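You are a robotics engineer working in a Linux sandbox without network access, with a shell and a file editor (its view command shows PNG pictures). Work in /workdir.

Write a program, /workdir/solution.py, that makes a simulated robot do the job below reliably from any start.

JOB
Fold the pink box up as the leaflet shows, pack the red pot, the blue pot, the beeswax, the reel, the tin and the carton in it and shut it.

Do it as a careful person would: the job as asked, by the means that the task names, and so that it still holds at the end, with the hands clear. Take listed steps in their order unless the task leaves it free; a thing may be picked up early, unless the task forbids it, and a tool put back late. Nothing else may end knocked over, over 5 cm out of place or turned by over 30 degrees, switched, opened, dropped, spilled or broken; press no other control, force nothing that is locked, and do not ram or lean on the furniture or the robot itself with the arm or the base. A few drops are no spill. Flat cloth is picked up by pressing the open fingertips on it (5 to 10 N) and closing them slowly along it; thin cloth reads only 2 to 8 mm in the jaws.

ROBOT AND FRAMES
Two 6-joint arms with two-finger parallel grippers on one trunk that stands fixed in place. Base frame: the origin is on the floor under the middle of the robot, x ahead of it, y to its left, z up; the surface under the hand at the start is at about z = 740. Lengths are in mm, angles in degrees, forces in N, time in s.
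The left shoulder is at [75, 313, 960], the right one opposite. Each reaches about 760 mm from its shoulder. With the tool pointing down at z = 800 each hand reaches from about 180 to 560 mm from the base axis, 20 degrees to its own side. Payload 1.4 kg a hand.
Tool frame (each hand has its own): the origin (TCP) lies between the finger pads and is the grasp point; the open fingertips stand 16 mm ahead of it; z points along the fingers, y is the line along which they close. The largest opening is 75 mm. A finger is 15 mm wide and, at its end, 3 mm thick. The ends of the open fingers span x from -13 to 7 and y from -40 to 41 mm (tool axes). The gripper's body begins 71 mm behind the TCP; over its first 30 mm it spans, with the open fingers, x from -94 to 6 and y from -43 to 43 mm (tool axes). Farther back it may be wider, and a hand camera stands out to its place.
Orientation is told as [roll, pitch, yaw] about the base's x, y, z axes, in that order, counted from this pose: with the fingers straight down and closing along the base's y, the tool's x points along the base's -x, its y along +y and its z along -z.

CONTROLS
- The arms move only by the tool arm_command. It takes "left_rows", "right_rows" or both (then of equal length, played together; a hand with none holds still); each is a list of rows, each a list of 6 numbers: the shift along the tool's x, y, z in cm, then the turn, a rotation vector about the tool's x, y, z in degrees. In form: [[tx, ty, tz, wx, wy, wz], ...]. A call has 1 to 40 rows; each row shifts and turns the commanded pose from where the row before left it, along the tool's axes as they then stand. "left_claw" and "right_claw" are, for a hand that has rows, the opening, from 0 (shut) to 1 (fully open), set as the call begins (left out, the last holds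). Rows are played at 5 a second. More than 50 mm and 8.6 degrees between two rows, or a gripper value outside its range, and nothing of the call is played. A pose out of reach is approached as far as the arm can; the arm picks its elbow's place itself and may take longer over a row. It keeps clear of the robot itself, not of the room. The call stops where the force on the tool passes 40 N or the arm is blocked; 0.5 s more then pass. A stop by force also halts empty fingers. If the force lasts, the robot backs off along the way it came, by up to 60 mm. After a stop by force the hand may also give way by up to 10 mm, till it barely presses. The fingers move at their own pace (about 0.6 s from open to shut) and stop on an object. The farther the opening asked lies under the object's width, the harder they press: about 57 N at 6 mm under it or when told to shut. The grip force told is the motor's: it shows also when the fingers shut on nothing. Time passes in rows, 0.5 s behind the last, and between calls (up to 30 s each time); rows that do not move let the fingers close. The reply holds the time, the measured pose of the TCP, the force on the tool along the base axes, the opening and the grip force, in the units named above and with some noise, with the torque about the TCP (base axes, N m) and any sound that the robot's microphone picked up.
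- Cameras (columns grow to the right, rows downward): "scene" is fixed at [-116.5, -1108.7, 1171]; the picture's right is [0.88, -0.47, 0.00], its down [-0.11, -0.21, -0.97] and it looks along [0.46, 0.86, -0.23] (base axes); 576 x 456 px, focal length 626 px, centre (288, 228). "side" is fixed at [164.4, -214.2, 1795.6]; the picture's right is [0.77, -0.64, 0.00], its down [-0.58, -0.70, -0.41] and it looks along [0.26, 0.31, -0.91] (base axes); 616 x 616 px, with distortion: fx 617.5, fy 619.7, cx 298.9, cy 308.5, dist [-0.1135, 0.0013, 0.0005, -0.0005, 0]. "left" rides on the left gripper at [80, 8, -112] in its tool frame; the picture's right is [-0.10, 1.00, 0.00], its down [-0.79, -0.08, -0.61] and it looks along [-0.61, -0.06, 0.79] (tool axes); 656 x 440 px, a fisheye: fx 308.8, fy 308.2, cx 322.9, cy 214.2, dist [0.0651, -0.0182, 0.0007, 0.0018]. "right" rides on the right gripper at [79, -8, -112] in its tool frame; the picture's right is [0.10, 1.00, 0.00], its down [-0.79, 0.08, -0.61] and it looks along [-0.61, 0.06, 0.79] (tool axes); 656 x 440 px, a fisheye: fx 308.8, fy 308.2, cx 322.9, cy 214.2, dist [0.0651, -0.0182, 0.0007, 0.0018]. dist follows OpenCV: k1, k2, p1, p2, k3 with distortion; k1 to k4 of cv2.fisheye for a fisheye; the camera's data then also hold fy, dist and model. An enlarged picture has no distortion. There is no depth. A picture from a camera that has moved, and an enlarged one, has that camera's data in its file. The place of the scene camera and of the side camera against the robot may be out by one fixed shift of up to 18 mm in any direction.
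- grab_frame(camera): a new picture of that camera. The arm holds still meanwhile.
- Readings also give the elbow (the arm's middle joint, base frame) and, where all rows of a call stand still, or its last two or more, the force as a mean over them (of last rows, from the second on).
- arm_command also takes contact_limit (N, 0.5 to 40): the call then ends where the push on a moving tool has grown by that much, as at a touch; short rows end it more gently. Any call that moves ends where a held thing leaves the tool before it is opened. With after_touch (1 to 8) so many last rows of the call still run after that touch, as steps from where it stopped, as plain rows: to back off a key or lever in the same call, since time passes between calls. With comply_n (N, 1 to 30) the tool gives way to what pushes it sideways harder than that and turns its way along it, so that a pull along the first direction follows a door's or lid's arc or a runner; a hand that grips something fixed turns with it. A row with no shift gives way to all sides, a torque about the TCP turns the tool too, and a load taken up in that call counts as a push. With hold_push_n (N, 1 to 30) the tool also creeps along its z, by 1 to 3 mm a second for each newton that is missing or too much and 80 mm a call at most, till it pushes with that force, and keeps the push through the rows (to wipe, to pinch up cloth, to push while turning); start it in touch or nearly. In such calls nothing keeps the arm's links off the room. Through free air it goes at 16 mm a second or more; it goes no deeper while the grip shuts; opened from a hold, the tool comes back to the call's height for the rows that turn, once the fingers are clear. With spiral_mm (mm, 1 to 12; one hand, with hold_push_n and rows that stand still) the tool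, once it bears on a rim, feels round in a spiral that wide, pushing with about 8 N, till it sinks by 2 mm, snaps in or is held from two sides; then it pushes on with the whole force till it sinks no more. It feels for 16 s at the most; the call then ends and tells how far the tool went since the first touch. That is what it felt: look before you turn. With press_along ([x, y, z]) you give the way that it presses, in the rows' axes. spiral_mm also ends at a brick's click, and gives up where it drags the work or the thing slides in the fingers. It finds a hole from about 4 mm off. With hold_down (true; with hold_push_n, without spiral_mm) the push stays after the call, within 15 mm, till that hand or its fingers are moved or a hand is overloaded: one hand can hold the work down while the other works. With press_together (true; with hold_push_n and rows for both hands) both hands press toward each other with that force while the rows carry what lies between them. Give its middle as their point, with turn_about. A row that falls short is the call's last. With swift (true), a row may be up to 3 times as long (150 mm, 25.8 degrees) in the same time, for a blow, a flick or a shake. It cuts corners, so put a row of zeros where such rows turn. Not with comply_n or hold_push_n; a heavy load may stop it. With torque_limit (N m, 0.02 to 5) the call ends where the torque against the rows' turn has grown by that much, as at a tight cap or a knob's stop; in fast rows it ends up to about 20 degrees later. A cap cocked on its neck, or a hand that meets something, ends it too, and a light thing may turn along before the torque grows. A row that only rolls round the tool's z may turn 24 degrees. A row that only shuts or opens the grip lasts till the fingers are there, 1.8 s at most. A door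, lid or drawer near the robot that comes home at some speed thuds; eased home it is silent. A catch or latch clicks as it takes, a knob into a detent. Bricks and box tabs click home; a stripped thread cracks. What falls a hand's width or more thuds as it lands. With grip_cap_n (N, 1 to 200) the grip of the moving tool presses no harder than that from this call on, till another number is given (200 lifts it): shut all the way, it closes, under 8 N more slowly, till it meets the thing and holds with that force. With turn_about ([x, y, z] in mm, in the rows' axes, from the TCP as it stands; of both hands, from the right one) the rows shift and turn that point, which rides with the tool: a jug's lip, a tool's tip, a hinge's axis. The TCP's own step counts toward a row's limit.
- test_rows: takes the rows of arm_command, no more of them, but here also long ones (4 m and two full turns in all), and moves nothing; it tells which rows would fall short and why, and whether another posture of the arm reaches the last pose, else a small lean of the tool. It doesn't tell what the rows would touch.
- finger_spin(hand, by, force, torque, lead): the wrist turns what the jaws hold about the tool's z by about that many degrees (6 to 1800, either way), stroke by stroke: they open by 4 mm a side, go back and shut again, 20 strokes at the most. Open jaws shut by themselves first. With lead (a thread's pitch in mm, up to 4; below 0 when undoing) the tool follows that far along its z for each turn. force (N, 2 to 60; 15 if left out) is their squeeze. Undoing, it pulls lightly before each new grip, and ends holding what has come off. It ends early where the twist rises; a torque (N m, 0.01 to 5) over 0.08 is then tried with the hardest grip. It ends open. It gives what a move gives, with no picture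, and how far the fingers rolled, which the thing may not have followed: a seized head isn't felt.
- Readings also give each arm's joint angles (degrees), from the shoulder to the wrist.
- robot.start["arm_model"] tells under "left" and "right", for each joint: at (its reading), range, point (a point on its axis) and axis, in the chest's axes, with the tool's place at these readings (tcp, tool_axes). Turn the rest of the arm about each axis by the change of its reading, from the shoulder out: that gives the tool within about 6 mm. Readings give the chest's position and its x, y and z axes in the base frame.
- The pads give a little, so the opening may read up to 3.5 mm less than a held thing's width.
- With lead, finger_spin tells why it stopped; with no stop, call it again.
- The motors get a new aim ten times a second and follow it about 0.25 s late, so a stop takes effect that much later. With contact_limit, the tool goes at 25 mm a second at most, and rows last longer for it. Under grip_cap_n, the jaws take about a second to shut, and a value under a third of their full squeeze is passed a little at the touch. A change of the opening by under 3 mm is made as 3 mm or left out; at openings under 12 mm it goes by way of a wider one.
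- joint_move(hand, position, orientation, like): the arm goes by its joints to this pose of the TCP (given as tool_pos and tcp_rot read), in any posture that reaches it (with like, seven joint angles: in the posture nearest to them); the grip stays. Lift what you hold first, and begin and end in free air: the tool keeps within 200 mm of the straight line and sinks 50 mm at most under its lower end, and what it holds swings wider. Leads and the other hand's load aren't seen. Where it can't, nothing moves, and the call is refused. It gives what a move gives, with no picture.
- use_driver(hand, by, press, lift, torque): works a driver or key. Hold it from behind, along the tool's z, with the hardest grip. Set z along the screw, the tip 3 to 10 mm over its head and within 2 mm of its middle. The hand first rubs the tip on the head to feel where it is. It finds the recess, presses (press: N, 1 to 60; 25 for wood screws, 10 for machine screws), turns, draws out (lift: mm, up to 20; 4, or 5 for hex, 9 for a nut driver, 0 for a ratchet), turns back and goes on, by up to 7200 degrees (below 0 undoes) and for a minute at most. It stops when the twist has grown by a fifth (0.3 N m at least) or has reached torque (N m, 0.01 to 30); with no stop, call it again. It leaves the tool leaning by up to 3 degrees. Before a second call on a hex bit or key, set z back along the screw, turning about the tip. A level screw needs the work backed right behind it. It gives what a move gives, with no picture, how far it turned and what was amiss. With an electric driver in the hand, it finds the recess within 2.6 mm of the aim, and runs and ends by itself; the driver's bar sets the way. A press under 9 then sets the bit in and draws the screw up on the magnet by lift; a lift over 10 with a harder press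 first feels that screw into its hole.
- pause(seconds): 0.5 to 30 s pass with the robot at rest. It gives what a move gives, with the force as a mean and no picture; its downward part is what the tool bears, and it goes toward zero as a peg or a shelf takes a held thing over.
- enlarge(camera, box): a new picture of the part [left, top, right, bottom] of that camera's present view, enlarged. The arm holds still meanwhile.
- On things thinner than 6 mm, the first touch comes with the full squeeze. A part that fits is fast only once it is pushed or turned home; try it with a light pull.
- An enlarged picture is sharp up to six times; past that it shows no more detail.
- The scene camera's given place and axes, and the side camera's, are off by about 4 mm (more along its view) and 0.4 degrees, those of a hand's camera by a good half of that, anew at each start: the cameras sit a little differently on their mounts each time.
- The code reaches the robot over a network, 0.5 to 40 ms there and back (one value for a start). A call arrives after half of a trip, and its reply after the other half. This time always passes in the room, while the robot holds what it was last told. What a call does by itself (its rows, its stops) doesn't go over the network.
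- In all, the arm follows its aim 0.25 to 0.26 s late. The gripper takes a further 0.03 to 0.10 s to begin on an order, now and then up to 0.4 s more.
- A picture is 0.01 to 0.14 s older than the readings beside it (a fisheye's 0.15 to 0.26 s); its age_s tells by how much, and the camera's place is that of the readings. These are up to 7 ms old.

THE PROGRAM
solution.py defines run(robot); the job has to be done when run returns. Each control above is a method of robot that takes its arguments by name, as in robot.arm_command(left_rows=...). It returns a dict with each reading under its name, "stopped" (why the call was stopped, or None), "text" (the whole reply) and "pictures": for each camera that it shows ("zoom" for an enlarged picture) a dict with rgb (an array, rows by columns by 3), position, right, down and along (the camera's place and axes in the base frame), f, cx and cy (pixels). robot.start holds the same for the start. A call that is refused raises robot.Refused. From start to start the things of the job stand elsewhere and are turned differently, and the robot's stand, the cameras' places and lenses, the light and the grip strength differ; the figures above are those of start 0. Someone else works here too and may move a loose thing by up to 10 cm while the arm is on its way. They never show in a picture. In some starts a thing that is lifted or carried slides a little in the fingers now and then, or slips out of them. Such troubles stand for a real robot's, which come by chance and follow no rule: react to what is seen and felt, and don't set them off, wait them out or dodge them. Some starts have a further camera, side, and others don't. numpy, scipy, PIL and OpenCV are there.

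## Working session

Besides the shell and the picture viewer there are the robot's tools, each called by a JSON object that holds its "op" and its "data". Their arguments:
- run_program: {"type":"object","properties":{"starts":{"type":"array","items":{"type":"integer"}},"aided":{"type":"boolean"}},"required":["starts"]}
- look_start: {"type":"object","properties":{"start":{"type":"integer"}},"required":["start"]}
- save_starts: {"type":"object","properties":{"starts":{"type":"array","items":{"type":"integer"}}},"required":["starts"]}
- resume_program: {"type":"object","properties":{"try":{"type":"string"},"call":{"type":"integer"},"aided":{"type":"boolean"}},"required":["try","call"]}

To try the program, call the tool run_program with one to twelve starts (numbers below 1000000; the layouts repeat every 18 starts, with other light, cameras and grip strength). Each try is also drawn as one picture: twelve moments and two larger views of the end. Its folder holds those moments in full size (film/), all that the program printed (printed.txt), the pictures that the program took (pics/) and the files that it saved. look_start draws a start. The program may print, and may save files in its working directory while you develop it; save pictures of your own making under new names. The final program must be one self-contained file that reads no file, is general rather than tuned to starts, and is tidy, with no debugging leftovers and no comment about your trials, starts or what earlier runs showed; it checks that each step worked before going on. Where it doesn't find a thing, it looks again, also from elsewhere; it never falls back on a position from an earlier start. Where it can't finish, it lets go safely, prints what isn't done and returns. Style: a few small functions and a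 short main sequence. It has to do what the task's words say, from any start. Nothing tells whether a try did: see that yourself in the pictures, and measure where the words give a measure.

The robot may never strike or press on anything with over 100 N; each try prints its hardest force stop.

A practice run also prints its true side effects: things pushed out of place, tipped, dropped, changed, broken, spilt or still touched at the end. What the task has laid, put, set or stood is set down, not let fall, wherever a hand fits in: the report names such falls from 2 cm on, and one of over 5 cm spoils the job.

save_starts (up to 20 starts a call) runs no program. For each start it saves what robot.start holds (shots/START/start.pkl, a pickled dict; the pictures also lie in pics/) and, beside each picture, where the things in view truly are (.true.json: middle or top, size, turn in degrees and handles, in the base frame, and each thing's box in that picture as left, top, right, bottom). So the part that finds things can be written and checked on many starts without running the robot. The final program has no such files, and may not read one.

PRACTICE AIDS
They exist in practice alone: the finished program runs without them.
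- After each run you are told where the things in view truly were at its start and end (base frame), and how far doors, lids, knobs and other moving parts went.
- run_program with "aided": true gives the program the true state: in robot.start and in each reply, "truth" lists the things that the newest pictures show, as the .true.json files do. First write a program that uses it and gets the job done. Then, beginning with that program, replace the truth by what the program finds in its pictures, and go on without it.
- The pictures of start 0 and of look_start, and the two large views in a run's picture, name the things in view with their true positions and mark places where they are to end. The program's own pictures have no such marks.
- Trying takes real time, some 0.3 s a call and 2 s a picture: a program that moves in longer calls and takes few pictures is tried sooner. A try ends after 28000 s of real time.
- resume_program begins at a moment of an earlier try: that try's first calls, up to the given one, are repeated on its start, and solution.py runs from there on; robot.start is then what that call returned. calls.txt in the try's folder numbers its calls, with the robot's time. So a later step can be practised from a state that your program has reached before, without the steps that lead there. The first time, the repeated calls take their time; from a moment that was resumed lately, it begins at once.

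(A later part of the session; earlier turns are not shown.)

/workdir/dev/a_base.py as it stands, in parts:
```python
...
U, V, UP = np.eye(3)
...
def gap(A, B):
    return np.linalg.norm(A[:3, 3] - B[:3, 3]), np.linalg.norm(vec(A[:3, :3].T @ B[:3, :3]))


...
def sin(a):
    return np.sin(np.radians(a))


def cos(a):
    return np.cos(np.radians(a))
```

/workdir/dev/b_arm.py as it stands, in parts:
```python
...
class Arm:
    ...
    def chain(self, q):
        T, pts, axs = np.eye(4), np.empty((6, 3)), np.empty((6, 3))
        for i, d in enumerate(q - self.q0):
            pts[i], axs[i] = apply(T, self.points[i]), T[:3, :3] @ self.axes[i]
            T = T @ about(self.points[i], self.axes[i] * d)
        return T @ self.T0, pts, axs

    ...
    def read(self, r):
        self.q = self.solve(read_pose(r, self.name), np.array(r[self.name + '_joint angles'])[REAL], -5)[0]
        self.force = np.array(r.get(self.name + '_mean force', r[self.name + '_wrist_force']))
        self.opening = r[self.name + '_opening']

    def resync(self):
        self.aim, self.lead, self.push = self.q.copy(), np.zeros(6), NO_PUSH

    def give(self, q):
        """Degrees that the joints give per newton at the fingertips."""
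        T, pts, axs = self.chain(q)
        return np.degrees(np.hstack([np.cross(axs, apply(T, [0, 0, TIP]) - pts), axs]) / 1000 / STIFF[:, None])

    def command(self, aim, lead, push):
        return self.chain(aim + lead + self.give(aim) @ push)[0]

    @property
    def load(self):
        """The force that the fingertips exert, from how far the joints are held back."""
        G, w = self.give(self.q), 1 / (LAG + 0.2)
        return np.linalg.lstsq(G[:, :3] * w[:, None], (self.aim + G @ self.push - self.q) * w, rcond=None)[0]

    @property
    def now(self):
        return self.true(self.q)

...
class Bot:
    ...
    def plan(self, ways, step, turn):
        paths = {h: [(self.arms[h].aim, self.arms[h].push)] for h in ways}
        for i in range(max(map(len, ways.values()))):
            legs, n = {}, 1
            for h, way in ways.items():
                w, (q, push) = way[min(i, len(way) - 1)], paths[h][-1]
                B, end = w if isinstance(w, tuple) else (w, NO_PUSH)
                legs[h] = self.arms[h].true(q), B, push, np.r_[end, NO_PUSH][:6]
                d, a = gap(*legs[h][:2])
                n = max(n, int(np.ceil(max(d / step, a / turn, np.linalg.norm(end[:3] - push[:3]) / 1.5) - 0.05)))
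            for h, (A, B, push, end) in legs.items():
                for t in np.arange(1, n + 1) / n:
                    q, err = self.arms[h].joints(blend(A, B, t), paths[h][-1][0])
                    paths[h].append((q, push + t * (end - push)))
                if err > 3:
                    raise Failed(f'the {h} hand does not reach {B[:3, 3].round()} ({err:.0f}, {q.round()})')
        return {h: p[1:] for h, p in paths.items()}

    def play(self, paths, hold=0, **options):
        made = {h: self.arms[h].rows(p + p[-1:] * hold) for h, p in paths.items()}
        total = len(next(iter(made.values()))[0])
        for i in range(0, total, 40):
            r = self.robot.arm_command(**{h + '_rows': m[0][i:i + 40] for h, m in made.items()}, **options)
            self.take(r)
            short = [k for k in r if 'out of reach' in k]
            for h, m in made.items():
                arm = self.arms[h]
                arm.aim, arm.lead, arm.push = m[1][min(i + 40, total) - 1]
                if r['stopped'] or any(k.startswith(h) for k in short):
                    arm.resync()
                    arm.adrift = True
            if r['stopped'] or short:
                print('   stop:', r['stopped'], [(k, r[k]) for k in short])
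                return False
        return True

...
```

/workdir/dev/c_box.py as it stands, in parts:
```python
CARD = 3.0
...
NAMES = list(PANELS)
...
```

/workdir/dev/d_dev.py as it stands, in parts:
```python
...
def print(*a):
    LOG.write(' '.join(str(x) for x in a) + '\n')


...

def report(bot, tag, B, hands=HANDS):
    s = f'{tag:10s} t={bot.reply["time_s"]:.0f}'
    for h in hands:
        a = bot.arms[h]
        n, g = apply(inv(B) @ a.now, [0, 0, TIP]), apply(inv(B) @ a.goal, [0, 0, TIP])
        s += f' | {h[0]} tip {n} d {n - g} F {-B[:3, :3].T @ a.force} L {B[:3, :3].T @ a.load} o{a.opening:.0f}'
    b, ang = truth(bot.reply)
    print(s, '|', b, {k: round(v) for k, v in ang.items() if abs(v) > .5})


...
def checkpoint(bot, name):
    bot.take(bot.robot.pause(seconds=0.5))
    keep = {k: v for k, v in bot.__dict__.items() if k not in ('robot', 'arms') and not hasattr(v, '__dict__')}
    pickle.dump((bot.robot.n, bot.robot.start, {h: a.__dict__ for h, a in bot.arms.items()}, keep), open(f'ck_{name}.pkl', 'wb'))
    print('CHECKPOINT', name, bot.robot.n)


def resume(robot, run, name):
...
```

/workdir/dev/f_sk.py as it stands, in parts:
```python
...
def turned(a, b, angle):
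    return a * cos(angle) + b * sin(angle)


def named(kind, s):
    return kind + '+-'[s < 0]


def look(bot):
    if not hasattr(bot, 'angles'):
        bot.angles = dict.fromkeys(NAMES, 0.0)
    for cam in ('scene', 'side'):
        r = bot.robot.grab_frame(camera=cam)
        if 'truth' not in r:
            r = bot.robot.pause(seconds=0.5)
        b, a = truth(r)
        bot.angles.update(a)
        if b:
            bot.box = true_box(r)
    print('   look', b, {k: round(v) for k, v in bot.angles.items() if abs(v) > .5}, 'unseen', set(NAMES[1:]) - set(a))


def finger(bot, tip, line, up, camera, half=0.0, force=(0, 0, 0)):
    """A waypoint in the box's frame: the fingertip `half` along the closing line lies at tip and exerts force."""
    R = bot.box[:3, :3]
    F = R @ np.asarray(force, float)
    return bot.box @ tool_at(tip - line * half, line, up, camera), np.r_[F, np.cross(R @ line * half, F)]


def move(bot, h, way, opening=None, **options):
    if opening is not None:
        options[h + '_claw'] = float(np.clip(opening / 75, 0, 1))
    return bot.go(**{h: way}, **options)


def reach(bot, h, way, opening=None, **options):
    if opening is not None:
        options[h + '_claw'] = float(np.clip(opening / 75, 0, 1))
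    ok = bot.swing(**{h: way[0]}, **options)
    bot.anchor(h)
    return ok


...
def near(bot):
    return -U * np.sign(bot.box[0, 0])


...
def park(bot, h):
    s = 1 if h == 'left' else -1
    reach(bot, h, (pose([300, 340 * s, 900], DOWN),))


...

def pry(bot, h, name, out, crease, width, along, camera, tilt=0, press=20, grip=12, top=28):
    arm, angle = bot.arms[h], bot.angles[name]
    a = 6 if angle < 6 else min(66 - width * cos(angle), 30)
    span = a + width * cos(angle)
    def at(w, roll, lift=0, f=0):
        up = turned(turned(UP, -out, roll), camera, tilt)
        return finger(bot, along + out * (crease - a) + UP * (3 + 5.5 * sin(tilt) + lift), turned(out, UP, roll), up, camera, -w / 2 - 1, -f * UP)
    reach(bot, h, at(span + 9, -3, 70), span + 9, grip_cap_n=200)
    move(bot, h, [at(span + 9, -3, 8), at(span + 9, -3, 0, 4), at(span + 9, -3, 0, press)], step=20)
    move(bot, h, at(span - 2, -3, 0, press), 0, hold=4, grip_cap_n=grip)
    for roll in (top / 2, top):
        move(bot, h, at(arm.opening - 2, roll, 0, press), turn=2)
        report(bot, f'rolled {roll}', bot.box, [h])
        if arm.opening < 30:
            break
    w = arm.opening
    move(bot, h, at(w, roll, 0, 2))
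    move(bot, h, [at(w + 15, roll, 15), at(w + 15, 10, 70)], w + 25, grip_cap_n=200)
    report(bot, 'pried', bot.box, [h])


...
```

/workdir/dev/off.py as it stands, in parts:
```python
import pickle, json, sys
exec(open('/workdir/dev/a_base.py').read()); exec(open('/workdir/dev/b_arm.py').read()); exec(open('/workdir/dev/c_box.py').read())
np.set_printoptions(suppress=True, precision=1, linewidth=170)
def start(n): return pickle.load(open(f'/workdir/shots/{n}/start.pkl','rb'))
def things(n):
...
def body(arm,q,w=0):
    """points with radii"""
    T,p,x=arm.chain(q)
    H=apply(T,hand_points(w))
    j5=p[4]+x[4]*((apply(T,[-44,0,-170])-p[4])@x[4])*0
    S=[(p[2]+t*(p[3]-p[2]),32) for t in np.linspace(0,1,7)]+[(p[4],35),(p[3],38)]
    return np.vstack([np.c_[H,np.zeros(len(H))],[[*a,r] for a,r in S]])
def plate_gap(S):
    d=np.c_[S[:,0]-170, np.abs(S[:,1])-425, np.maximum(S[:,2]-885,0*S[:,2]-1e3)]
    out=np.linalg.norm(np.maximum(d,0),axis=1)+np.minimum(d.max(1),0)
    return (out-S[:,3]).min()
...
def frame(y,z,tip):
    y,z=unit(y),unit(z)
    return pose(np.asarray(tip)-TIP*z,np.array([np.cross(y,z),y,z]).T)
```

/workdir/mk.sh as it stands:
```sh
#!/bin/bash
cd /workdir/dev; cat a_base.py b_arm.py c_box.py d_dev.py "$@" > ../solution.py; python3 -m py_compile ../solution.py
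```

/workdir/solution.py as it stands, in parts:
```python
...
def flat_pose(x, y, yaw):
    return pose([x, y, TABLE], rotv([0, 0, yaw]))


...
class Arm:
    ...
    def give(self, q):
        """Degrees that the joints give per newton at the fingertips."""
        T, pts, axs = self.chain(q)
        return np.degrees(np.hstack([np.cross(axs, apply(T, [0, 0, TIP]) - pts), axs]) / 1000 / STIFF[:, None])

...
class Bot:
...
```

```bash
cd /workdir; python3 - <<'E'
s=open('dev/b_arm.py').read()
s=s.replace('''                    paths[h].append((q, push + t * (end - push)))
''','''                    paths[h].append((q, self.arms[h].bearable(q, push + t * (end - push))))
''')
s=s.replace('''    @property
    def load(self):''','''    def bearable(self, q, push):
        """The push, lessened so that the command stays near enough to the tool not to count as blocked."""
        far = gap(self.command(q, 0, push), self.chain(q)[0])[0] if push.any() else 0
        return push * min(1, 86 / (far + 1e-6))

    @property
    def load(self):''')
s=s.replace('''                if r['stopped'] or any(k.startswith(h) for k in short):
                    arm.resync()
                    arm.adrift = True
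''','''            for h, arm in self.arms.items():
                if r['stopped'] or any(k.startswith(h) for k in short):
                    arm.resync()
                    arm.adrift = True
''')
open('dev/b_arm.py','w').write(s)
s=open('dev/f_sk.py').read()
i=s.index('def pry(')
s=s[:i]+'''class Crease:
    """A crease of a panel that lies on the table, in the box's frame."""

    def __init__(self, names, h, point, out, width, camera, lean):
        self.names, self.h, self.point, self.out, self.width, self.camera, self.lean = names, h, np.array([*point, CARD]), out, width, camera, lean

    def angle(self, bot):
        return sum(bot.angles[n] for n in self.names)


def curl(bot, c, peak, press=22, grip=12):
    """One stroke: one finger stands inside the crease, the other brings the panel up and over."""
    arm, angle, W = bot.arms[c.h], c.angle(bot), c.width
    a = 7 if angle < 5 else min(64 - W * cos(angle), W - 2, 5 + 0.8 * angle)
    span = a + W * cos(angle) + 1.5 * sin(angle)

    def at(w, roll, f=press, lift=0, share=0):
        line = turned(c.out, UP, roll)
        foot = c.point - a * c.out + lift * UP
        return finger(bot, foot + share * w * line, line, turned(UP, -c.out, roll), c.camera, (share - 0.5) * w, -f * UP)

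    roll, wide = -5 if angle < 12 else 0, min(75, span + 10)
    reach(bot, c.h, at(wide, roll, 0, 70), wide, grip_cap_n=200)
    move(bot, c.h, [at(wide, roll, 0, 8), at(wide, roll, 4), at(wide, roll)], step=20)
    if angle < 42:
        move(bot, c.h, at(span - 2, roll), 0, hold=4, grip_cap_n=grip)
        report(bot, f'a={a:.0f}', bot.box, [c.h])
        for roll in (10, 20, min(30, c.lean)):
            move(bot, c.h, at(arm.opening - 2, roll), turn=2.5)
            report(bot, f'rolled {roll}', bot.box, [c.h])
            if arm.opening < 25:
                break
    else:
        lean = min(c.lean, peak - 95)
        r = a * sin(lean)
        for t in (90, 45 + 0.5 * (90 + lean), 90 + lean, 0.5 * (90 + lean + peak), peak):
            if t <= 90 + lean:
                roll, share = lean * (t - 75) / (15 + lean), 0
                w = a * cos(roll) + W * cos(t - roll) + 1.5
            else:
                x, z = a + r * cos(t) + 1.5 * sin(t), r * sin(t) - 1.5 * cos(t) - 1.5
                w, roll, share = np.hypot(x, z), np.degrees(np.arctan2(z, x)), 0.5
            move(bot, c.h, at(w, roll, share=share), w - 1, turn=3, hold=1, grip_cap_n=25)
            report(bot, f'a={a:.0f} t={t:.0f} w={w:.0f} r={roll:.0f}', bot.box, [c.h])
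    w = arm.opening
    move(bot, c.h, at(0.5 * (w + wide), roll, 8), wide, grip_cap_n=200)
    move(bot, c.h, [at(wide, 0.5 * roll, 3), at(wide, 0, 0, 10), at(wide, 0, 0, 70)])


def crease(bot, c, goal):
    peak = goal / 0.6 + 10
    for _ in range(9):
        look(bot)
        angle = c.angle(bot)
        if angle > goal - 4:
            return
        curl(bot, c, peak)
        if angle > 60:
            peak += 5


def creases(bot):
    f, b = bot.front, bot.back
    far = lambda s: 42 if s * U @ near(bot) < 0 else 28
    sides = [Crease([named('side', s)], f, (76.5 * s, -15), s * U, 48, -V, far(s)) for s in (1, -1)]
    wings = [Crease([named('wing', s)], b, (72.2 * s, 222), s * U, 40, V, far(s)) for s in (1, -1)]
    flap = Crease(['flap'], b, (0, 283), V, 39.6, near(bot), 38)
    inner = Crease(['top', 'inner'], f, (0, -129.5), -V, 53.2, near(bot), 35)
    return sides, wings, flap, inner
'''
open('dev/f_sk.py','w').write(s)
s=open('dev/d_dev.py').read()
s=s.replace('''    print(s, '|', b, {k: round(v) for k, v in ang.items() if abs(v) > .5})''','''    old = getattr(bot, 'angles', {})
    print(s, '|', b and [round(b[i]) for i in (0, 1, 2, 3)], {k: round(v) for k, v in ang.items() if abs(v - old.get(k, 0)) > 1.5})''')
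s=s.replace('''f' | {h[0]} tip {n} d {n - g} F {-B[:3, :3].T @ a.force} L {B[:3, :3].T @ a.load} o{a.opening:.0f}\'''','''f' {h[0]} {rnd(n)} d{rnd(n - g)} F{rnd(-B[:3, :3].T @ a.force)} o{a.opening:.0f}\'''')
s=s.replace('''def report(''','''def rnd(x):
    return '(' + ','.join(f'{v:.0f}' for v in x) + ')'


def report(''')
s=s.replace('''s = f'{tag:10s} t={bot.reply["time_s"]:.0f}\'''','''s = f'{tag}\'''')
open('dev/d_dev.py','w').write(s)
s=open('dev/f_sk.py').read()
s=s.replace('''    print('   look', b, {k: round(v) for k, v in bot.angles.items() if abs(v) > .5}, 'unseen', set(NAMES[1:]) - set(a))''','''    print('   look', f"t={r['time_s']:.0f}", b, ' '.join(f'{k}={v:.0f}' for k, v in bot.angles.items() if abs(v) > .5))''')
s=s.replace('''    for cam in ('scene', 'side'):
        r = bot.robot.grab_frame(camera=cam)
        if 'truth' not in r:
            r = bot.robot.pause(seconds=0.5)
''','''    for cam in ('left', 'right', 'scene', 'side'):
        r = bot.robot.grab_frame(camera=cam)
''')
open('dev/f_sk.py','w').write(s)
E
cat > dev/e7.py <<'E'
def run(robot):
    bot = resume(robot, '020', 'home')
    sides, wings, flap, inner = creases(bot)
    park(bot, 'left')
    for c in sides:
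        crease(bot, c, 86)
    checkpoint(bot, 'sides')
    crease(bot, inner, 86)
    park(bot, 'right')
    for c in wings + [flap]:
        crease(bot, c, 90)
    checkpoint(bot, 'creased')
E
./mk.sh f_sk.py e7.py
```

```text
(no output)
```

{"op": "resume_program", "data": {"try": "020_start7", "call": 22, "aided": true}}

```text
start 7: the program crashed; ended at 35 s after 5 calls; force stops 0; side effects: none; picture: runs/022_start7/film.png
truly, at the start (base frame, mm): pink box middle [412.0, -73.0, 741.0], turned 14.0 degrees; red pot middle [551.0, 137.0, 751.0], turned 111.0 degrees; pink box inside top [412.0, -72.0, 743.0], turned 14.0 degrees; blue pot middle [646.0, 150.0, 751.0], turned 173.0 degrees; beeswax middle [608.0, -199.0, 749.0], turned 101.0 degrees; reel middle [554.0, 213.0, 750.0], turned -159.0 degrees; tin middle [645.0, -263.0, 749.0], turned -57.0 degrees; carton middle [617.0, -20.0, 750.0], turned -153.0 degrees; teal peg bar middle [436.0, -628.0, 753.0], turned -87.0 degrees; pink box left lid wing middle [275.0, 109.0, 741.0], turned to 0.0 degrees (shut 90.0, open 0.0); pink box lid middle [363.0, 127.0, 741.0], turned to 0.0 degrees (shut 90.0, open 0.0); pink peg bar middle [486.0, -632.0, 753.0], turned 88.0 degrees; pink box lid flap middle [341.0, 220.0, 741.0], turned to 0.0 degrees (shut 90.0, open 0.0); pink box right lid wing middle [451.0, 152.0, 741.0], turned to 0.0 degrees (shut 90.0, open 0.0); pink box left back ear middle [290.0, 5.0, 741.0], turned to 0.0 degrees (shut 90.0, open 0.0); pink peg bar middle [536.0, -628.0, 753.0], turned -89.0 degrees
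truly, at the end (base frame, mm): pink box middle [390.0, -56.0, 742.0], turned 5.0 degrees; red pot middle [551.0, 137.0, 751.0], turned 111.0 degrees; pink box inside top [390.0, -54.0, 743.0], turned 5.0 degrees; blue pot middle [646.0, 150.0, 751.0], turned 173.0 degrees; beeswax middle [608.0, -199.0, 749.0], turned 101.0 degrees; reel middle [554.0, 213.0, 750.0], turned -159.0 degrees; tin middle [645.0, -263.0, 749.0], turned -57.0 degrees; carton middle [617.0, -20.0, 750.0], turned -153.0 degrees; pink box front wall middle [399.0, -161.0, 741.0], turned to 0.0 degrees (shut 90.0, open 0.0); pink box wall top middle [402.0, -188.0, 742.0], turned to 0.2 degrees (shut 90.0, open 0.0); pink box inner wall middle [404.0, -215.0, 742.0], turned to 0.0 degrees (shut 90.0, open 0.0); pink box right front ear middle [500.0, -154.0, 742.0], turned to 0.1 degrees (shut 90.0, open 0.0); pink box right side middle [490.0, -47.0, 742.0], turned to 0.1 degrees (shut 90.0, open 0.0); pink box left front ear middle [299.0, -172.0, 742.0], turned to 0.1 degrees (shut 90.0, open 0.0); pink box lid flap middle [363.0, 245.0, 742.0], turned to 0.1 degrees (shut 90.0, open 0.0); pink box left side middle [290.0, -65.0, 742.0], turned to 0.0 degrees (shut 90.0, open 0.0)
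truly, parts that move: pink box left lid wing turns from 90 (shut) to 0 (open) degrees: 0 at the start, 0 to 0 on the way, 0 at the end; pink box lid turns from 90 (shut) to 0 (open) degrees: 0 at the start, 0 to 0 on the way, 0 at the end; pink box lid flap turns from 90 (shut) to 0 (open) degrees: 0 at the start, 0 to 0.1 on the way, 0.1 at the end; pink box right lid wing turns from 90 (shut) to 0 (open) degrees: 0 at the start, 0 to 0.3 on the way, 0.3 at the end; pink box left back ear turns from 90 (shut) to 0 (open) degrees: 0 at the start, 0 to 0 on the way, 0 at the end; pink box front wall turns from 90 (shut) to 0 (open) degrees: 0 at the start, 0 to 0 on the way, 0 at the end; pink box wall top turns from 90 (shut) to 0 (open) degrees: 0.2 at the start, 0.2 to 0.2 on the way, 0.2 at the end; pink box inner wall turns from 90 (shut) to 0 (open) degrees: 0 at the start, 0 to 0 on the way, 0 at the end
Traceback (most recent call last):
  File "solution.py", line 713, in run
    crease(bot, c, 86)
    ~~~~~~^^^^^^^^^^^^
  File "solution.py", line 691, in crease
    look(bot)
    ~~~~^^^^^
  File "solution.py", line 567, in look
    print('   look', f"t={r['time_s']:.0f}", b, ' '.join(f'{k}={v:.0f}' for k, v in bot.angles.items() if abs(v) > .5))
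                          ~^^^^^^^^^^
KeyError: 'time_s'
```

```bash
cd /workdir; cut -c1-200 runs/022_start7/log.txt | head -150
```

```text
(no output)
```

```bash
cd /workdir; sed -i "s/f\"t={r\['time_s'\]:.0f}\"/f\"t={bot.reply['time_s']:.0f}\"/" dev/f_sk.py; ./mk.sh f_sk.py e7.py
```

```text
(no output)
```

{"op": "resume_program", "data": {"try": "020_start7", "call": 22, "aided": true}}

```text
start 7: the program crashed; ended at 35 s after 5 calls; force stops 0; side effects: none; picture: runs/023_start7/film.png
truly, at the start (base frame, mm): pink box middle [412.0, -73.0, 741.0], turned 14.0 degrees; red pot middle [551.0, 137.0, 751.0], turned 111.0 degrees; pink box inside top [412.0, -72.0, 743.0], turned 14.0 degrees; blue pot middle [646.0, 150.0, 751.0], turned 173.0 degrees; beeswax middle [608.0, -199.0, 749.0], turned 101.0 degrees; reel middle [554.0, 213.0, 750.0], turned -159.0 degrees; tin middle [645.0, -263.0, 749.0], turned -57.0 degrees; carton middle [617.0, -20.0, 750.0], turned -153.0 degrees; teal peg bar middle [436.0, -628.0, 753.0], turned -87.0 degrees; pink box left lid wing middle [275.0, 109.0, 741.0], turned to 0.0 degrees (shut 90.0, open 0.0); pink box lid middle [363.0, 127.0, 741.0], turned to 0.0 degrees (shut 90.0, open 0.0); pink peg bar middle [486.0, -632.0, 753.0], turned 88.0 degrees; pink box lid flap middle [341.0, 220.0, 741.0], turned to 0.0 degrees (shut 90.0, open 0.0); pink box right lid wing middle [451.0, 152.0, 741.0], turned to 0.0 degrees (shut 90.0, open 0.0); pink box left back ear middle [290.0, 5.0, 741.0], turned to 0.0 degrees (shut 90.0, open 0.0); pink peg bar middle [536.0, -628.0, 753.0], turned -89.0 degrees
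truly, at the end (base frame, mm): pink box middle [390.0, -56.0, 742.0], turned 5.0 degrees; red pot middle [551.0, 137.0, 751.0], turned 111.0 degrees; pink box inside top [390.0, -54.0, 743.0], turned 5.0 degrees; blue pot middle [646.0, 150.0, 751.0], turned 173.0 degrees; beeswax middle [608.0, -199.0, 749.0], turned 101.0 degrees; reel middle [554.0, 213.0, 750.0], turned -159.0 degrees; tin middle [645.0, -263.0, 749.0], turned -57.0 degrees; carton middle [617.0, -20.0, 750.0], turned -153.0 degrees; pink box front wall middle [399.0, -161.0, 741.0], turned to 0.0 degrees (shut 90.0, open 0.0); pink box wall top middle [402.0, -188.0, 742.0], turned to 0.2 degrees (shut 90.0, open 0.0); pink box inner wall middle [404.0, -215.0, 742.0], turned to 0.0 degrees (shut 90.0, open 0.0); pink box right front ear middle [500.0, -154.0, 742.0], turned to 0.1 degrees (shut 90.0, open 0.0); pink box right side middle [490.0, -47.0, 742.0], turned to 0.1 degrees (shut 90.0, open 0.0); pink box left front ear middle [299.0, -172.0, 742.0], turned to 0.1 degrees (shut 90.0, open 0.0); pink box lid flap middle [363.0, 245.0, 742.0], turned to 0.1 degrees (shut 90.0, open 0.0); pink box left side middle [290.0, -65.0, 742.0], turned to 0.0 degrees (shut 90.0, open 0.0)
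truly, parts that move: pink box left lid wing turns from 90 (shut) to 0 (open) degrees: 0 at the start, 0 to 0 on the way, 0 at the end; pink box lid turns from 90 (shut) to 0 (open) degrees: 0 at the start, 0 to 0 on the way, 0 at the end; pink box lid flap turns from 90 (shut) to 0 (open) degrees: 0 at the start, 0 to 0.1 on the way, 0.1 at the end; pink box right lid wing turns from 90 (shut) to 0 (open) degrees: 0 at the start, 0 to 0.3 on the way, 0.3 at the end; pink box left back ear turns from 90 (shut) to 0 (open) degrees: 0 at the start, 0 to 0 on the way, 0 at the end; pink box front wall turns from 90 (shut) to 0 (open) degrees: 0 at the start, 0 to 0 on the way, 0 at the end; pink box wall top turns from 90 (shut) to 0 (open) degrees: 0.2 at the start, 0.2 to 0.2 on the way, 0.2 at the end; pink box inner wall turns from 90 (shut) to 0 (open) degrees: 0 at the start, 0 to 0 on the way, 0 at the end
Traceback (most recent call last):
  File "solution.py", line 713, in run
    crease(bot, c, 86)
    ~~~~~~^^^^^^^^^^^^
  File "solution.py", line 695, in crease
    curl(bot, c, peak)
    ~~~~^^^^^^^^^^^^^^
  File "solution.py", line 661, in curl
    reach(bot, c.h, at(wide, roll, 0, 70), wide, grip_cap_n=200)
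    ~~~~~^^^^^^^^^^^^^^^^^^^^^^^^^^^^^^^^^^^^^^^^^^^^^^^^^^^^^^^
  File "solution.py", line 586, in reach
    ok = bot.swing(**{h: way[0]}, **options)
  File "solution.py", line 266, in swing
    raise Failed(f'the {h} hand does not reach {T[:3, 3].round()} ({err:.0f}, {q.round()})')
<run_path>.Failed: the right hand does not reach [494. -62. 826.] (66, [ 32.  73.  23.  83.  85. -60.])
```

```bash
cd /workdir; cut -c1-200 runs/023_start7/log.txt | head -150
```

```text
   look t=35 (390.0, -56.0, 742.0, 5.0, 0) 
```

```bash
cd /workdir; cat > dev/dry.py <<'E'
"""Dry run helpers: exec after solution.py's source; kinematics only."""
import pickle, builtins, os, re
os.chdir('/tmp')
exec(open('/workdir/solution.py').read())
_o=open('/workdir/dev/off.py').read(); exec(_o[_o.index('def start'):])
print=builtins.print
def report(*a): pass
def look(bot): pass
class Dry(Bot):
    def __init__(s,n=7,box=(380,-40,0),**angles):
        class R: start=globals()['start'](n)
        Bot.__init__(s,R)
        s.box,s.angles=flat_pose(*box),dict(dict.fromkeys(NAMES,0.0),**angles)
        s.front,s.back='right','left'
        s.reset()
    def reset(s): s.worst=dict(margin=99,plate=999,hands=999,off=0,rows=0)
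    def play(s,paths,hold=0,**o):
        for h,p in paths.items():
            a=s.arms[h]
            if h+'_claw' in o: a.opening=max(o[h+'_claw']*75, 45 if o.get('grip_cap_n',200)<20 else 0)
            rows=a.rows(p)[0]
            big=max(max(np.linalg.norm(r[:3])/5,np.linalg.norm(r[3:])/8.6) for r in rows)
            if big>1: print('ROW TOO LONG',big)
        for i in range(len(p)):
            for h,p in paths.items():
                a=s.arms[h]; a.aim,a.push=p[i]; a.q=a.aim.copy()
                q=a.q+a.offset; qc=q+a.give(q)@a.push
                w=s.worst
                w['margin']=min(w['margin'],np.minimum(qc-a.lo,a.hi-qc).min())
                w['plate']=min(w['plate'],plate_gap(body(a,q,a.opening)),plate_gap(body(a,qc,a.opening)))
                w['off']=max(w['off'],gap(a.chain(qc)[0],a.chain(q)[0])[0])
            L,R=[body(a,a.q,a.opening) for a in s.arms.values()]
            w['hands']=min(w['hands'],(np.linalg.norm(L[:,None,:3]-R[None,:,:3],axis=2)-L[:,None,3]-R[None,:,3]).min())
            w['rows']+=1
        return True
    def anchor(s,h): pass
    def test(s,tag,f,*a,**k):
        s.reset()
        try: f(s,*a,**k)
        except Failed as e: print('  FAILED',e)
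        print(tag,{k:round(v) for k,v in s.worst.items()})
E
python3 - <<'E'
s=open('/workdir/dev/f_sk.py').read()
s=s.replace("reach(bot, c.h, at(wide, roll, 0, 70), wide","reach(bot, c.h, at(wide, 8, 0, 70), wide")
s=s.replace("[at(wide, roll, 0, 8), at(wide, roll, 4), at(wide, roll)]","[at(wide, max(roll, 0), 0, 45), at(wide, roll, 0, 8), at(wide, roll, 4), at(wide, roll)]")
s=s.replace("at(wide, 0, 0, 10), at(wide, 0, 0, 70)]","at(wide, 0, 0, 10), at(wide, 2, 0, 45), at(wide, 8, 0, 70)]")
s=s.replace("(76.5 * s, -15)","(76.5 * s, -45)")
open('/workdir/dev/f_sk.py','w').write(s)
E
./mk.sh f_sk.py e7.py; cat > /tmp/t2.py <<'E'
exec(open('/workdir/dev/dry.py').read())
for box in ((390,-56,5),(380,-40,0),(370,-50,0)):
  b=Dry(7,box)
  sides,wings,flap,inner=creases(b)
  for c in sides+[inner]+wings+[flap]:
    park(b,'left'); park(b,'right')
    for ang in (0,30,65):
        b.angles[c.names[0]]=ang
        b.test(f'{box} {c.names} {ang}',curl,c,155)
E
python3 /tmp/t2.py
```

```text
(390, -56, 5) ['side+'] 0 {'margin': 16, 'plate': 117, 'hands': 295, 'off': 87, 'rows': 64}
(390, -56, 5) ['side+'] 30 {'margin': 24, 'plate': 139, 'hands': 293, 'off': 87, 'rows': 47}
(390, -56, 5) ['side+'] 65 {'margin': 29, 'plate': 72, 'hands': 290, 'off': 87, 'rows': 61}
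(390, -56, 5) ['side-'] 0 {'margin': 26, 'plate': 22, 'hands': 282, 'off': 64, 'rows': 69}
(390, -56, 5) ['side-'] 30 {'margin': 23, 'plate': 37, 'hands': 282, 'off': 63, 'rows': 52}
(390, -56, 5) ['side-'] 65 {'margin': 27, 'plate': 55, 'hands': 285, 'off': 67, 'rows': 53}
(390, -56, 5) ['top', 'inner'] 0 {'margin': 31, 'plate': 107, 'hands': 353, 'off': 63, 'rows': 59}
(390, -56, 5) ['top', 'inner'] 30 {'margin': 33, 'plate': 106, 'hands': 342, 'off': 64, 'rows': 52}
(390, -56, 5) ['top', 'inner'] 65 {'margin': 32, 'plate': 104, 'hands': 297, 'off': 74, 'rows': 57}
(390, -56, 5) ['wing+'] 0 {'margin': 32, 'plate': 114, 'hands': 358, 'off': 86, 'rows': 64}
(390, -56, 5) ['wing+'] 30 {'margin': 37, 'plate': 114, 'hands': 352, 'off': 86, 'rows': 49}
(390, -56, 5) ['wing+'] 65 {'margin': 34, 'plate': 58, 'hands': 341, 'off': 86, 'rows': 59}
(390, -56, 5) ['wing-'] 0 {'margin': 31, 'plate': 15, 'hands': 329, 'off': 53, 'rows': 68}
(390, -56, 5) ['wing-'] 30 {'margin': 31, 'plate': 26, 'hands': 335, 'off': 56, 'rows': 52}
(390, -56, 5) ['wing-'] 65 {'margin': 37, 'plate': 43, 'hands': 338, 'off': 58, 'rows': 53}
(390, -56, 5) ['flap'] 0 {'margin': 32, 'plate': 67, 'hands': 400, 'off': 54, 'rows': 58}
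(390, -56, 5) ['flap'] 30 {'margin': 37, 'plate': 69, 'hands': 377, 'off': 57, 'rows': 52}
(390, -56, 5) ['flap'] 65 {'margin': 36, 'plate': 70, 'hands': 336, 'off': 72, 'rows': 57}
(380, -40, 0) ['side+'] 0 {'margin': 19, 'plate': 117, 'hands': 276, 'off': 87, 'rows': 65}
(380, -40, 0) ['side+'] 30 {'margin': 26, 'plate': 132, 'hands': 273, 'off': 87, 'rows': 48}
(380, -40, 0) ['side+'] 65 {'margin': 30, 'plate': 67, 'hands': 264, 'off': 86, 'rows': 61}
(380, -40, 0) ['side-'] 0 {'margin': 28, 'plate': 12, 'hands': 254, 'off': 60, 'rows': 69}
(380, -40, 0) ['side-'] 30 {'margin': 25, 'plate': 26, 'hands': 256, 'off': 62, 'rows': 52}
(380, -40, 0) ['side-'] 65 {'margin': 29, 'plate': 44, 'hands': 259, 'off': 66, 'rows': 53}
(380, -40, 0) ['top', 'inner'] 0 {'margin': 31, 'plate': 84, 'hands': 338, 'off': 61, 'rows': 59}
(380, -40, 0) ['top', 'inner'] 30 {'margin': 31, 'plate': 85, 'hands': 327, 'off': 63, 'rows': 52}
(380, -40, 0) ['top', 'inner'] 65 {'margin': 30, 'plate': 84, 'hands': 281, 'off': 74, 'rows': 57}
(380, -40, 0) ['wing+'] 0 {'margin': 31, 'plate': 114, 'hands': 378, 'off': 87, 'rows': 65}
(380, -40, 0) ['wing+'] 30 {'margin': 37, 'plate': 117, 'hands': 374, 'off': 86, 'rows': 48}
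(380, -40, 0) ['wing+'] 65 {'margin': 31, 'plate': 58, 'hands': 367, 'off': 86, 'rows': 60}
(380, -40, 0) ['wing-'] 0 {'margin': 31, 'plate': 19, 'hands': 358, 'off': 56, 'rows': 69}
(380, -40, 0) ['wing-'] 30 {'margin': 29, 'plate': 32, 'hands': 361, 'off': 57, 'rows': 52}
(380, -40, 0) ['wing-'] 65 {'margin': 36, 'plate': 49, 'hands': 364, 'off': 59, 'rows': 53}
(380, -40, 0) ['flap'] 0 {'margin': 33, 'plate': 87, 'hands': 415, 'off': 55, 'rows': 57}
(380, -40, 0) ['flap'] 30 {'margin': 38, 'plate': 87, 'hands': 392, 'off': 56, 'rows': 52}
(380, -40, 0) ['flap'] 65 {'margin': 37, 'plate': 87, 'hands': 352, 'off': 69, 'rows': 57}
(370, -50, 0) ['side+'] 0 {'margin': 24, 'plate': 116, 'hands': 284, 'off': 87, 'rows': 65}
(370, -50, 0) ['side+'] 30 {'margin': 29, 'plate': 122, 'hands': 281, 'off': 86, 'rows': 48}
(370, -50, 0) ['side+'] 65 {'margin': 33, 'plate': 58, 'hands': 273, 'off': 86, 'rows': 60}
(370, -50, 0) ['side-'] 0 {'margin': 30, 'plate': 3, 'hands': 264, 'off': 57, 'rows': 69}
(370, -50, 0) ['side-'] 30 {'margin': 28, 'plate': 17, 'hands': 265, 'off': 59, 'rows': 52}
(370, -50, 0) ['side-'] 65 {'margin': 31, 'plate': 35, 'hands': 268, 'off': 63, 'rows': 53}
(370, -50, 0) ['top', 'inner'] 0 {'margin': 32, 'plate': 75, 'hands': 346, 'off': 58, 'rows': 59}
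(370, -50, 0) ['top', 'inner'] 30 {'margin': 34, 'plate': 76, 'hands': 335, 'off': 60, 'rows': 52}
(370, -50, 0) ['top', 'inner'] 65 {'margin': 33, 'plate': 75, 'hands': 289, 'off': 71, 'rows': 57}
(370, -50, 0) ['wing+'] 0 {'margin': 32, 'plate': 113, 'hands': 366, 'off': 87, 'rows': 65}
(370, -50, 0) ['wing+'] 30 {'margin': 37, 'plate': 109, 'hands': 361, 'off': 86, 'rows': 49}
(370, -50, 0) ['wing+'] 65 {'margin': 31, 'plate': 51, 'hands': 355, 'off': 86, 'rows': 60}
(370, -50, 0) ['wing-'] 0 {'margin': 31, 'plate': 11, 'hands': 346, 'off': 54, 'rows': 69}
(370, -50, 0) ['wing-'] 30 {'margin': 31, 'plate': 23, 'hands': 349, 'off': 56, 'rows': 52}
(370, -50, 0) ['wing-'] 65 {'margin': 37, 'plate': 40, 'hands': 351, 'off': 58, 'rows': 53}
(370, -50, 0) ['flap'] 0 {'margin': 33, 'plate': 78, 'hands': 403, 'off': 54, 'rows': 57}
(370, -50, 0) ['flap'] 30 {'margin': 38, 'plate': 77, 'hands': 380, 'off': 55, 'rows': 52}
(370, -50, 0) ['flap'] 65 {'margin': 38, 'plate': 77, 'hands': 339, 'off': 69, 'rows': 57}
```

{"op": "resume_program", "data": {"try": "020_start7", "call": 22, "aided": true}}

```text
start 7: the program crashed; ended at 218 s after 150 calls; force stops 9, the hardest at 56 N; side effects: kit box on the floor; kit box right dust is still touched; picture: runs/024_start7/film.png
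truly, at the start (base frame, mm): pink box middle [412.0, -73.0, 741.0], turned 14.0 degrees; red pot middle [551.0, 137.0, 751.0], turned 111.0 degrees; pink box inside top [412.0, -72.0, 743.0], turned 14.0 degrees; blue pot middle [646.0, 150.0, 751.0], turned 173.0 degrees; beeswax middle [608.0, -199.0, 749.0], turned 101.0 degrees; reel middle [554.0, 213.0, 750.0], turned -159.0 degrees; tin middle [645.0, -263.0, 749.0], turned -57.0 degrees; carton middle [617.0, -20.0, 750.0], turned -153.0 degrees; teal peg bar middle [436.0, -628.0, 753.0], turned -87.0 degrees; pink box left lid wing middle [275.0, 109.0, 741.0], turned to 0.0 degrees (shut 90.0, open 0.0); pink box lid middle [363.0, 127.0, 741.0], turned to 0.0 degrees (shut 90.0, open 0.0); pink peg bar middle [486.0, -632.0, 753.0], turned 88.0 degrees; pink box lid flap middle [341.0, 220.0, 741.0], turned to 0.0 degrees (shut 90.0, open 0.0); pink box right lid wing middle [451.0, 152.0, 741.0], turned to 0.0 degrees (shut 90.0, open 0.0); pink box left back ear middle [290.0, 5.0, 741.0], turned to 0.0 degrees (shut 90.0, open 0.0); pink peg bar middle [536.0, -628.0, 753.0], turned -89.0 degrees
truly, at the end (base frame, mm): pink box middle [-15.0, -362.0, 56.0], turned 140.0 degrees; red pot middle [551.0, 137.0, 751.0], turned 111.0 degrees; pink box inside top [-14.0, -360.0, 55.0], turned 140.0 degrees; blue pot middle [646.0, 150.0, 751.0], turned 173.0 degrees; beeswax middle [608.0, -199.0, 749.0], turned 101.0 degrees; reel middle [554.0, 213.0, 750.0], turned -159.0 degrees; tin middle [645.0, -263.0, 749.0], turned -57.0 degrees; carton middle [617.0, -20.0, 750.0], turned -153.0 degrees; purple t-shirt middle [447.0, 569.0, 765.0], its own corners (two of the hem, then the upper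 outer ends) [[380.0, 567.0, 742.0], [446.0, 544.0, 767.0], [424.0, 649.0, 741.0], [426.0, 491.0, 741.0]], the middle of its top edge [517.0, 641.0, 741.0], 20% lying open
truly, parts that move: pink box left lid wing turns from 90 (shut) to 0 (open) degrees: 0 at the start, 0 to 0 on the way, 0 at the end; pink box lid turns from 90 (shut) to 0 (open) degrees: 0 at the start, 0 to 0 on the way, 0 at the end; pink box lid flap turns from 90 (shut) to 0 (open) degrees: 0 at the start, 0 to 0.1 on the way, 0.1 at the end; pink box right lid wing turns from 90 (shut) to 0 (open) degrees: 0 at the start, 0 to 0.3 on the way, 0.3 at the end; pink box left back ear turns from 90 (shut) to 0 (open) degrees: 0 at the start, 0 to 0.3 on the way, 0.3 at the end; pink box front wall turns from 90 (shut) to 0 (open) degrees: 0 at the start, 0 to 3.3 on the way, 0.5 at the end; pink box wall top turns from 90 (shut) to 0 (open) degrees: 0.2 at the start, 0 to 0.2 on the way, 0.1 at the end; pink box inner wall turns from 90 (shut) to 0 (open) degrees: 0 at the start, 0 to 0.1 on the way, 0.1 at the end
Traceback (most recent call last):
  File "solution.py", line 713, in run
    crease(bot, c, 86)
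    ~~~~~~^^^^^^^^^^^^
  File "solution.py", line 695, in crease
    curl(bot, c, peak)
    ~~~~^^^^^^^^^^^^^^
  File "solution.py", line 662, in curl
    move(bot, c.h, [at(wide, max(roll, 0), 0, 45), at(wide, roll, 0, 8), at(wide, roll, 4), at(wide, roll)], step=20)
    ~~~~^^^^^^^^^^^^^^^^^^^^^^^^^^^^^^^^^^^^^^^^^^^^^^^^^^^^^^^^^^^^^^^^^^^^^^^^^^^^^^^^^^^^^^^^^^^^^^^^^^^^^^^^^^^^^
  File "solution.py", line 580, in move
    return bot.go(**{h: way}, **options)
           ~~~~~~^^^^^^^^^^^^^^^^^^^^^^^
  File "solution.py", line 256, in go
    return self.play(self.plan(ways, step, turn), **kw)
           ~~~~~~~~~^^^^^^^^^^^^^^^^^^^^^^^^^^^^^^^^^^^
  File "solution.py", line 238, in play
    r = self.robot.arm_command(**{h + '_rows': m[0][i:i + 40] for h, m in made.items()}, **options)
  File "solution.py", line 525, in call
    return getattr(self.r, k)(**kw)
           ~~~~~~~~~~~~~~~~~~^^^^^^
Refused: row 18 steps farther than a row can; nothing moved
```

```bash
cd /workdir; cut -c1-160 runs/024_start7/log.txt | head -150
```

```text
   look t=35 (390.0, -56.0, 742.0, 5.0, 0) 
a=7 r (102,-44,-5) d(6,1,-6) F(-1,-1,-20) o46 | [392, -56, 742, 5] {}
rolled 10 r (99,-41,3) d(8,4,-4) F(-4,-1,-18) o45 | [392, -56, 741, 5] {'side+': 16}
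rolled 20 r (97,-41,7) d(8,5,-3) F(-5,-3,-13) o45 | [392, -56, 741, 5] {'side+': 26}
rolled 30 r (95,-40,11) d(7,5,-3) F(-5,-3,-11) o44 | [392, -56, 741, 5] {'side+': 36}
   look t=53 (386.0, -57.0, 741.0, 4.0, 0) side+=12
a=14 r (98,-44,-5) d(6,2,-5) F(-0,-1,-21) o52 | [389, -57, 741, 4] {}
rolled 10 r (96,-43,3) d(9,2,-4) F(-4,-3,-20) o49 | [388, -57, 741, 4] {'side+': 30}
rolled 20 r (93,-41,8) d(9,4,-3) F(-3,1,-10) o44 | [385, -56, 741, 4] {'side+': 36}
rolled 30 r (88,-41,11) d(8,4,-2) F(-5,-3,-11) o43 | [382, -57, 741, 3] {'side+': 46}
   look t=70 (375.0, -57.0, 741.0, 2.0, 0) side+=18
a=18 r (88,-43,-3) d(-2,3,-6) F(-3,-2,-21) o65 | [375, -57, 741, 2] {}
rolled 10 r (87,-43,3) d(-2,2,-5) F(-2,-2,-22) o60 | [374, -57, 741, 2] {'side+': 33}
rolled 20 r (85,-42,8) d(-0,3,-5) F(-3,-0,-7) o47 | [367, -55, 741, 1] {'side+': 37}
rolled 30 r (82,-40,11) d(5,5,-3) F(-4,-3,-12) o43 | [365, -55, 741, 1] {'side+': 45}
   look t=86 (358.0, -55.0, 742.0, 0.0, 0) side+=19
a=19 r (87,-43,-3) d(-2,2,-6) F(-3,-2,-21) o66 | [358, -55, 741, 0] {}
rolled 10 r (86,-43,3) d(-3,2,-5) F(-3,-2,-21) o62 | [357, -55, 741, 0] {'side+': 34}
rolled 20 r (84,-43,8) d(-2,2,-5) F(-2,-3,-19) o55 | [355, -54, 741, -1] {'side+': 45}
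rolled 30 r (81,-41,11) d(-0,5,-5) F(-4,-2,-14) o43 | [348, -53, 741, -1] {'side+': 46}
   look t=101 (343.0, -53.0, 742.0, -2.0, 0) side+=20
a=19 r (87,-43,-2) d(-1,2,-5) F(-2,-2,-21) o64 | [342, -53, 741, -2] {}
rolled 10 r (86,-43,4) d(-2,2,-5) F(-2,-3,-21) o62 | [342, -53, 741, -2] {'side+': 35}
rolled 20 r (83,-44,8) d(-3,1,-6) F(-1,-3,-19) o54 | [340, -52, 741, -2] {'side+': 47}
rolled 30 r (81,-43,10) d(0,3,-6) F(-2,-3,-15) o43 | [333, -50, 741, -3] {'side+': 49}
   look t=116 (329.0, -50.0, 741.0, -4.0, 0) side+=22
a=19 r (87,-43,-2) d(-1,2,-5) F(-2,-2,-20) o64 | [329, -50, 741, -4] {}
rolled 10 r (89,-43,3) d(2,2,-5) F(0,-0,-18) o43 | [322, -47, 742, -5] {'side+': 34}
rolled 20 r (82,-43,6) d(6,2,-4) F(-3,-2,-18) o42 | [322, -47, 741, -5] {'side+': 46}
rolled 30 r (80,-42,9) d(6,3,-4) F(-4,-2,-16) o42 | [322, -47, 741, -5] {'side+': 55}
   look t=133 (315.0, -46.0, 741.0, -6.0, 0) side+=24
a=20 r (86,-44,-2) d(-2,1,-5) F(-2,-2,-21) o66 | [315, -46, 741, -6] {}
rolled 10 r (85,-44,4) d(-3,1,-5) F(-1,-2,-22) o60 | [315, -45, 741, -6] {'side+': 40}
rolled 20 r (81,-43,8) d(-3,2,-5) F(-2,-3,-20) o52 | [312, -44, 741, -7] {'side+': 51}
rolled 30 r (77,-43,9) d(-1,2,-6) F(-3,-3,-17) o42 | [306, -42, 741, -7] {'side+': 56}
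   look t=148 (302.0, -42.0, 742.0, -8.0, 0) side+=26
a=21 r (87,-44,-1) d(-1,1,-4) F(-2,-2,-20) o62 | [302, -41, 741, -8] {}
rolled 10 r (85,-44,4) d(-0,1,-4) F(-1,-2,-20) o56 | [301, -41, 741, -8] {'side+': 42}
rolled 20 r (83,-43,8) d(2,2,-4) F(-3,-1,-16) o42 | [293, -38, 741, -9] {'side+': 47}
rolled 30 r (77,-43,9) d(4,2,-4) F(-4,-3,-18) o41 | [293, -38, 741, -9] {'side+': 58}
   look t=165 (288.0, -37.0, 742.0, -10.0, 0) side+=27
a=21 r (86,-44,-1) d(-1,1,-4) F(-1,-1,-19) o64 | [288, -37, 741, -10] {}
rolled 10 r (84,-45,5) d(-1,1,-3) F(-1,-3,-20) o59 | [288, -37, 741, -10] {'side+': 43}
rolled 20 r (80,-43,9) d(-2,2,-4) F(-1,-3,-20) o52 | [286, -36, 741, -10] {'side+': 56}
rolled 30 r (77,-43,10) d(0,2,-5) F(-2,-2,-18) o40 | [279, -33, 741, -11] {'side+': 58}
   look t=181 (275.0, -32.0, 741.0, -12.0, 0) side+=28
   stop: None [('right hand out of reach, approached as far as the arm can', "row 6 (row 6: the arm would meet the robot's body; short by 22.0 mm and 2.0 degree
   stop: None [('right hand out of reach, approached as far as the arm can', "row 1 (row 1: the arm would meet the robot's body; short by 13.0 mm and 1.0 degree
   stop: None [('right hand out of reach, approached as far as the arm can', "row 1 (row 1: the arm would meet the robot's body; short by 13.0 mm and 1.0 degree
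a=7 r (-55,-37,73) d(0,0,0) F(-1,-1,-0) o50 | [275, -32, 741, -12] {}
   stop: None [('right hand out of reach, approached as far as the arm can', "row 1 (row 1: the arm would meet the robot's body; short by 5.0 mm and 1.0 degrees
rolled 10 r (-58,-38,68) d(0,0,0) F(0,1,-1) o32 | [275, -32, 741, -12] {}
   stop: None [('right hand out of reach, approached as far as the arm can', "row 3 (row 3: the arm would meet the robot's body; short by 5.0 mm and 1.0 degrees
rolled 20 r (-67,-44,50) d(0,0,0) F(1,1,-2) o14 | [275, -32, 741, -12] {}
   look t=192 (277.0, -31.0, 742.0, -11.0, 0) side+=28
   stop: stopped in row 5 (right hand): the force on the tool passed its limit at 42 N (the readings are from after the stop) (hand on the robot's body); the co
a=7 r (-77,-17,-9) d(19,28,-9) F(-20,-3,-15) o0 | [249, -29, 761, -12] {}
rolled 10 r (-87,-61,-31) d(-19,-16,-33) F(3,2,-2) o0 | [171, -47, 670, 22] {'side+': 16, 'back': -2}
   stop: None [('right hand out of reach, approached as far as the arm can', "row 1 (row 1: the arm would meet the robot's body; short by 6.0 mm and 1.0 degrees
   stop: stopped in row 5 (right hand): the force on the tool passed its limit at 41 N (the readings are from after the stop) (hand on the robot's body); the co
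   look t=204 (185.0, -49.0, 672.0, 31.0, 61) front=3 side+=-10 side-=-1 back=-1
   stop: stopped in row 3 (right hand): the force on the tool passed its limit at 47 N (the readings are from after the stop) (hand on the robot's body); the co
   stop: stopped in row 3 (right hand): the force on the tool passed its limit at 55 N (the readings are from after the stop) (hand on the robot's body); the co
   stop: stopped in row 10 (right hand): the force on the tool passed its limit at 40 N (the readings are from after the stop) (hand on the robot's body); the c
a=7 r (16,-22,-19) d(0,0,0) F(-5,2,-0) o6 | [216, -32, 669, 53] {'side+': -4, 'front': 1}
   stop: stopped in row 15 (right hand): the force on the tool passed its limit at 45 N (the readings are from after the stop) (hand on the robot's body); the c
rolled 10 r (17,-20,-18) d(0,0,0) F(-3,-0,-0) o3 | [205, -53, 614, 74] {'side+': 0, 'front': 0}
   stop: stopped in row 5 (right hand): the force on the tool passed its limit at 45 N (the readings are from after the stop) (hand on the robot's body); the co
   stop: stopped in row 4 (right hand): the force on the tool passed its limit at 52 N (the readings are from after the stop) (hand on the robot's body); the co
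   look t=215 (-15.0, -361.0, 56.0, 140.0, 160) front=3 side+=-10 side-=-1 back=-1
   stop: stopped in row 5 (right hand): the force on the tool passed its limit at 56 N (the readings are from after the stop) (hand on the robot's body); the co
```

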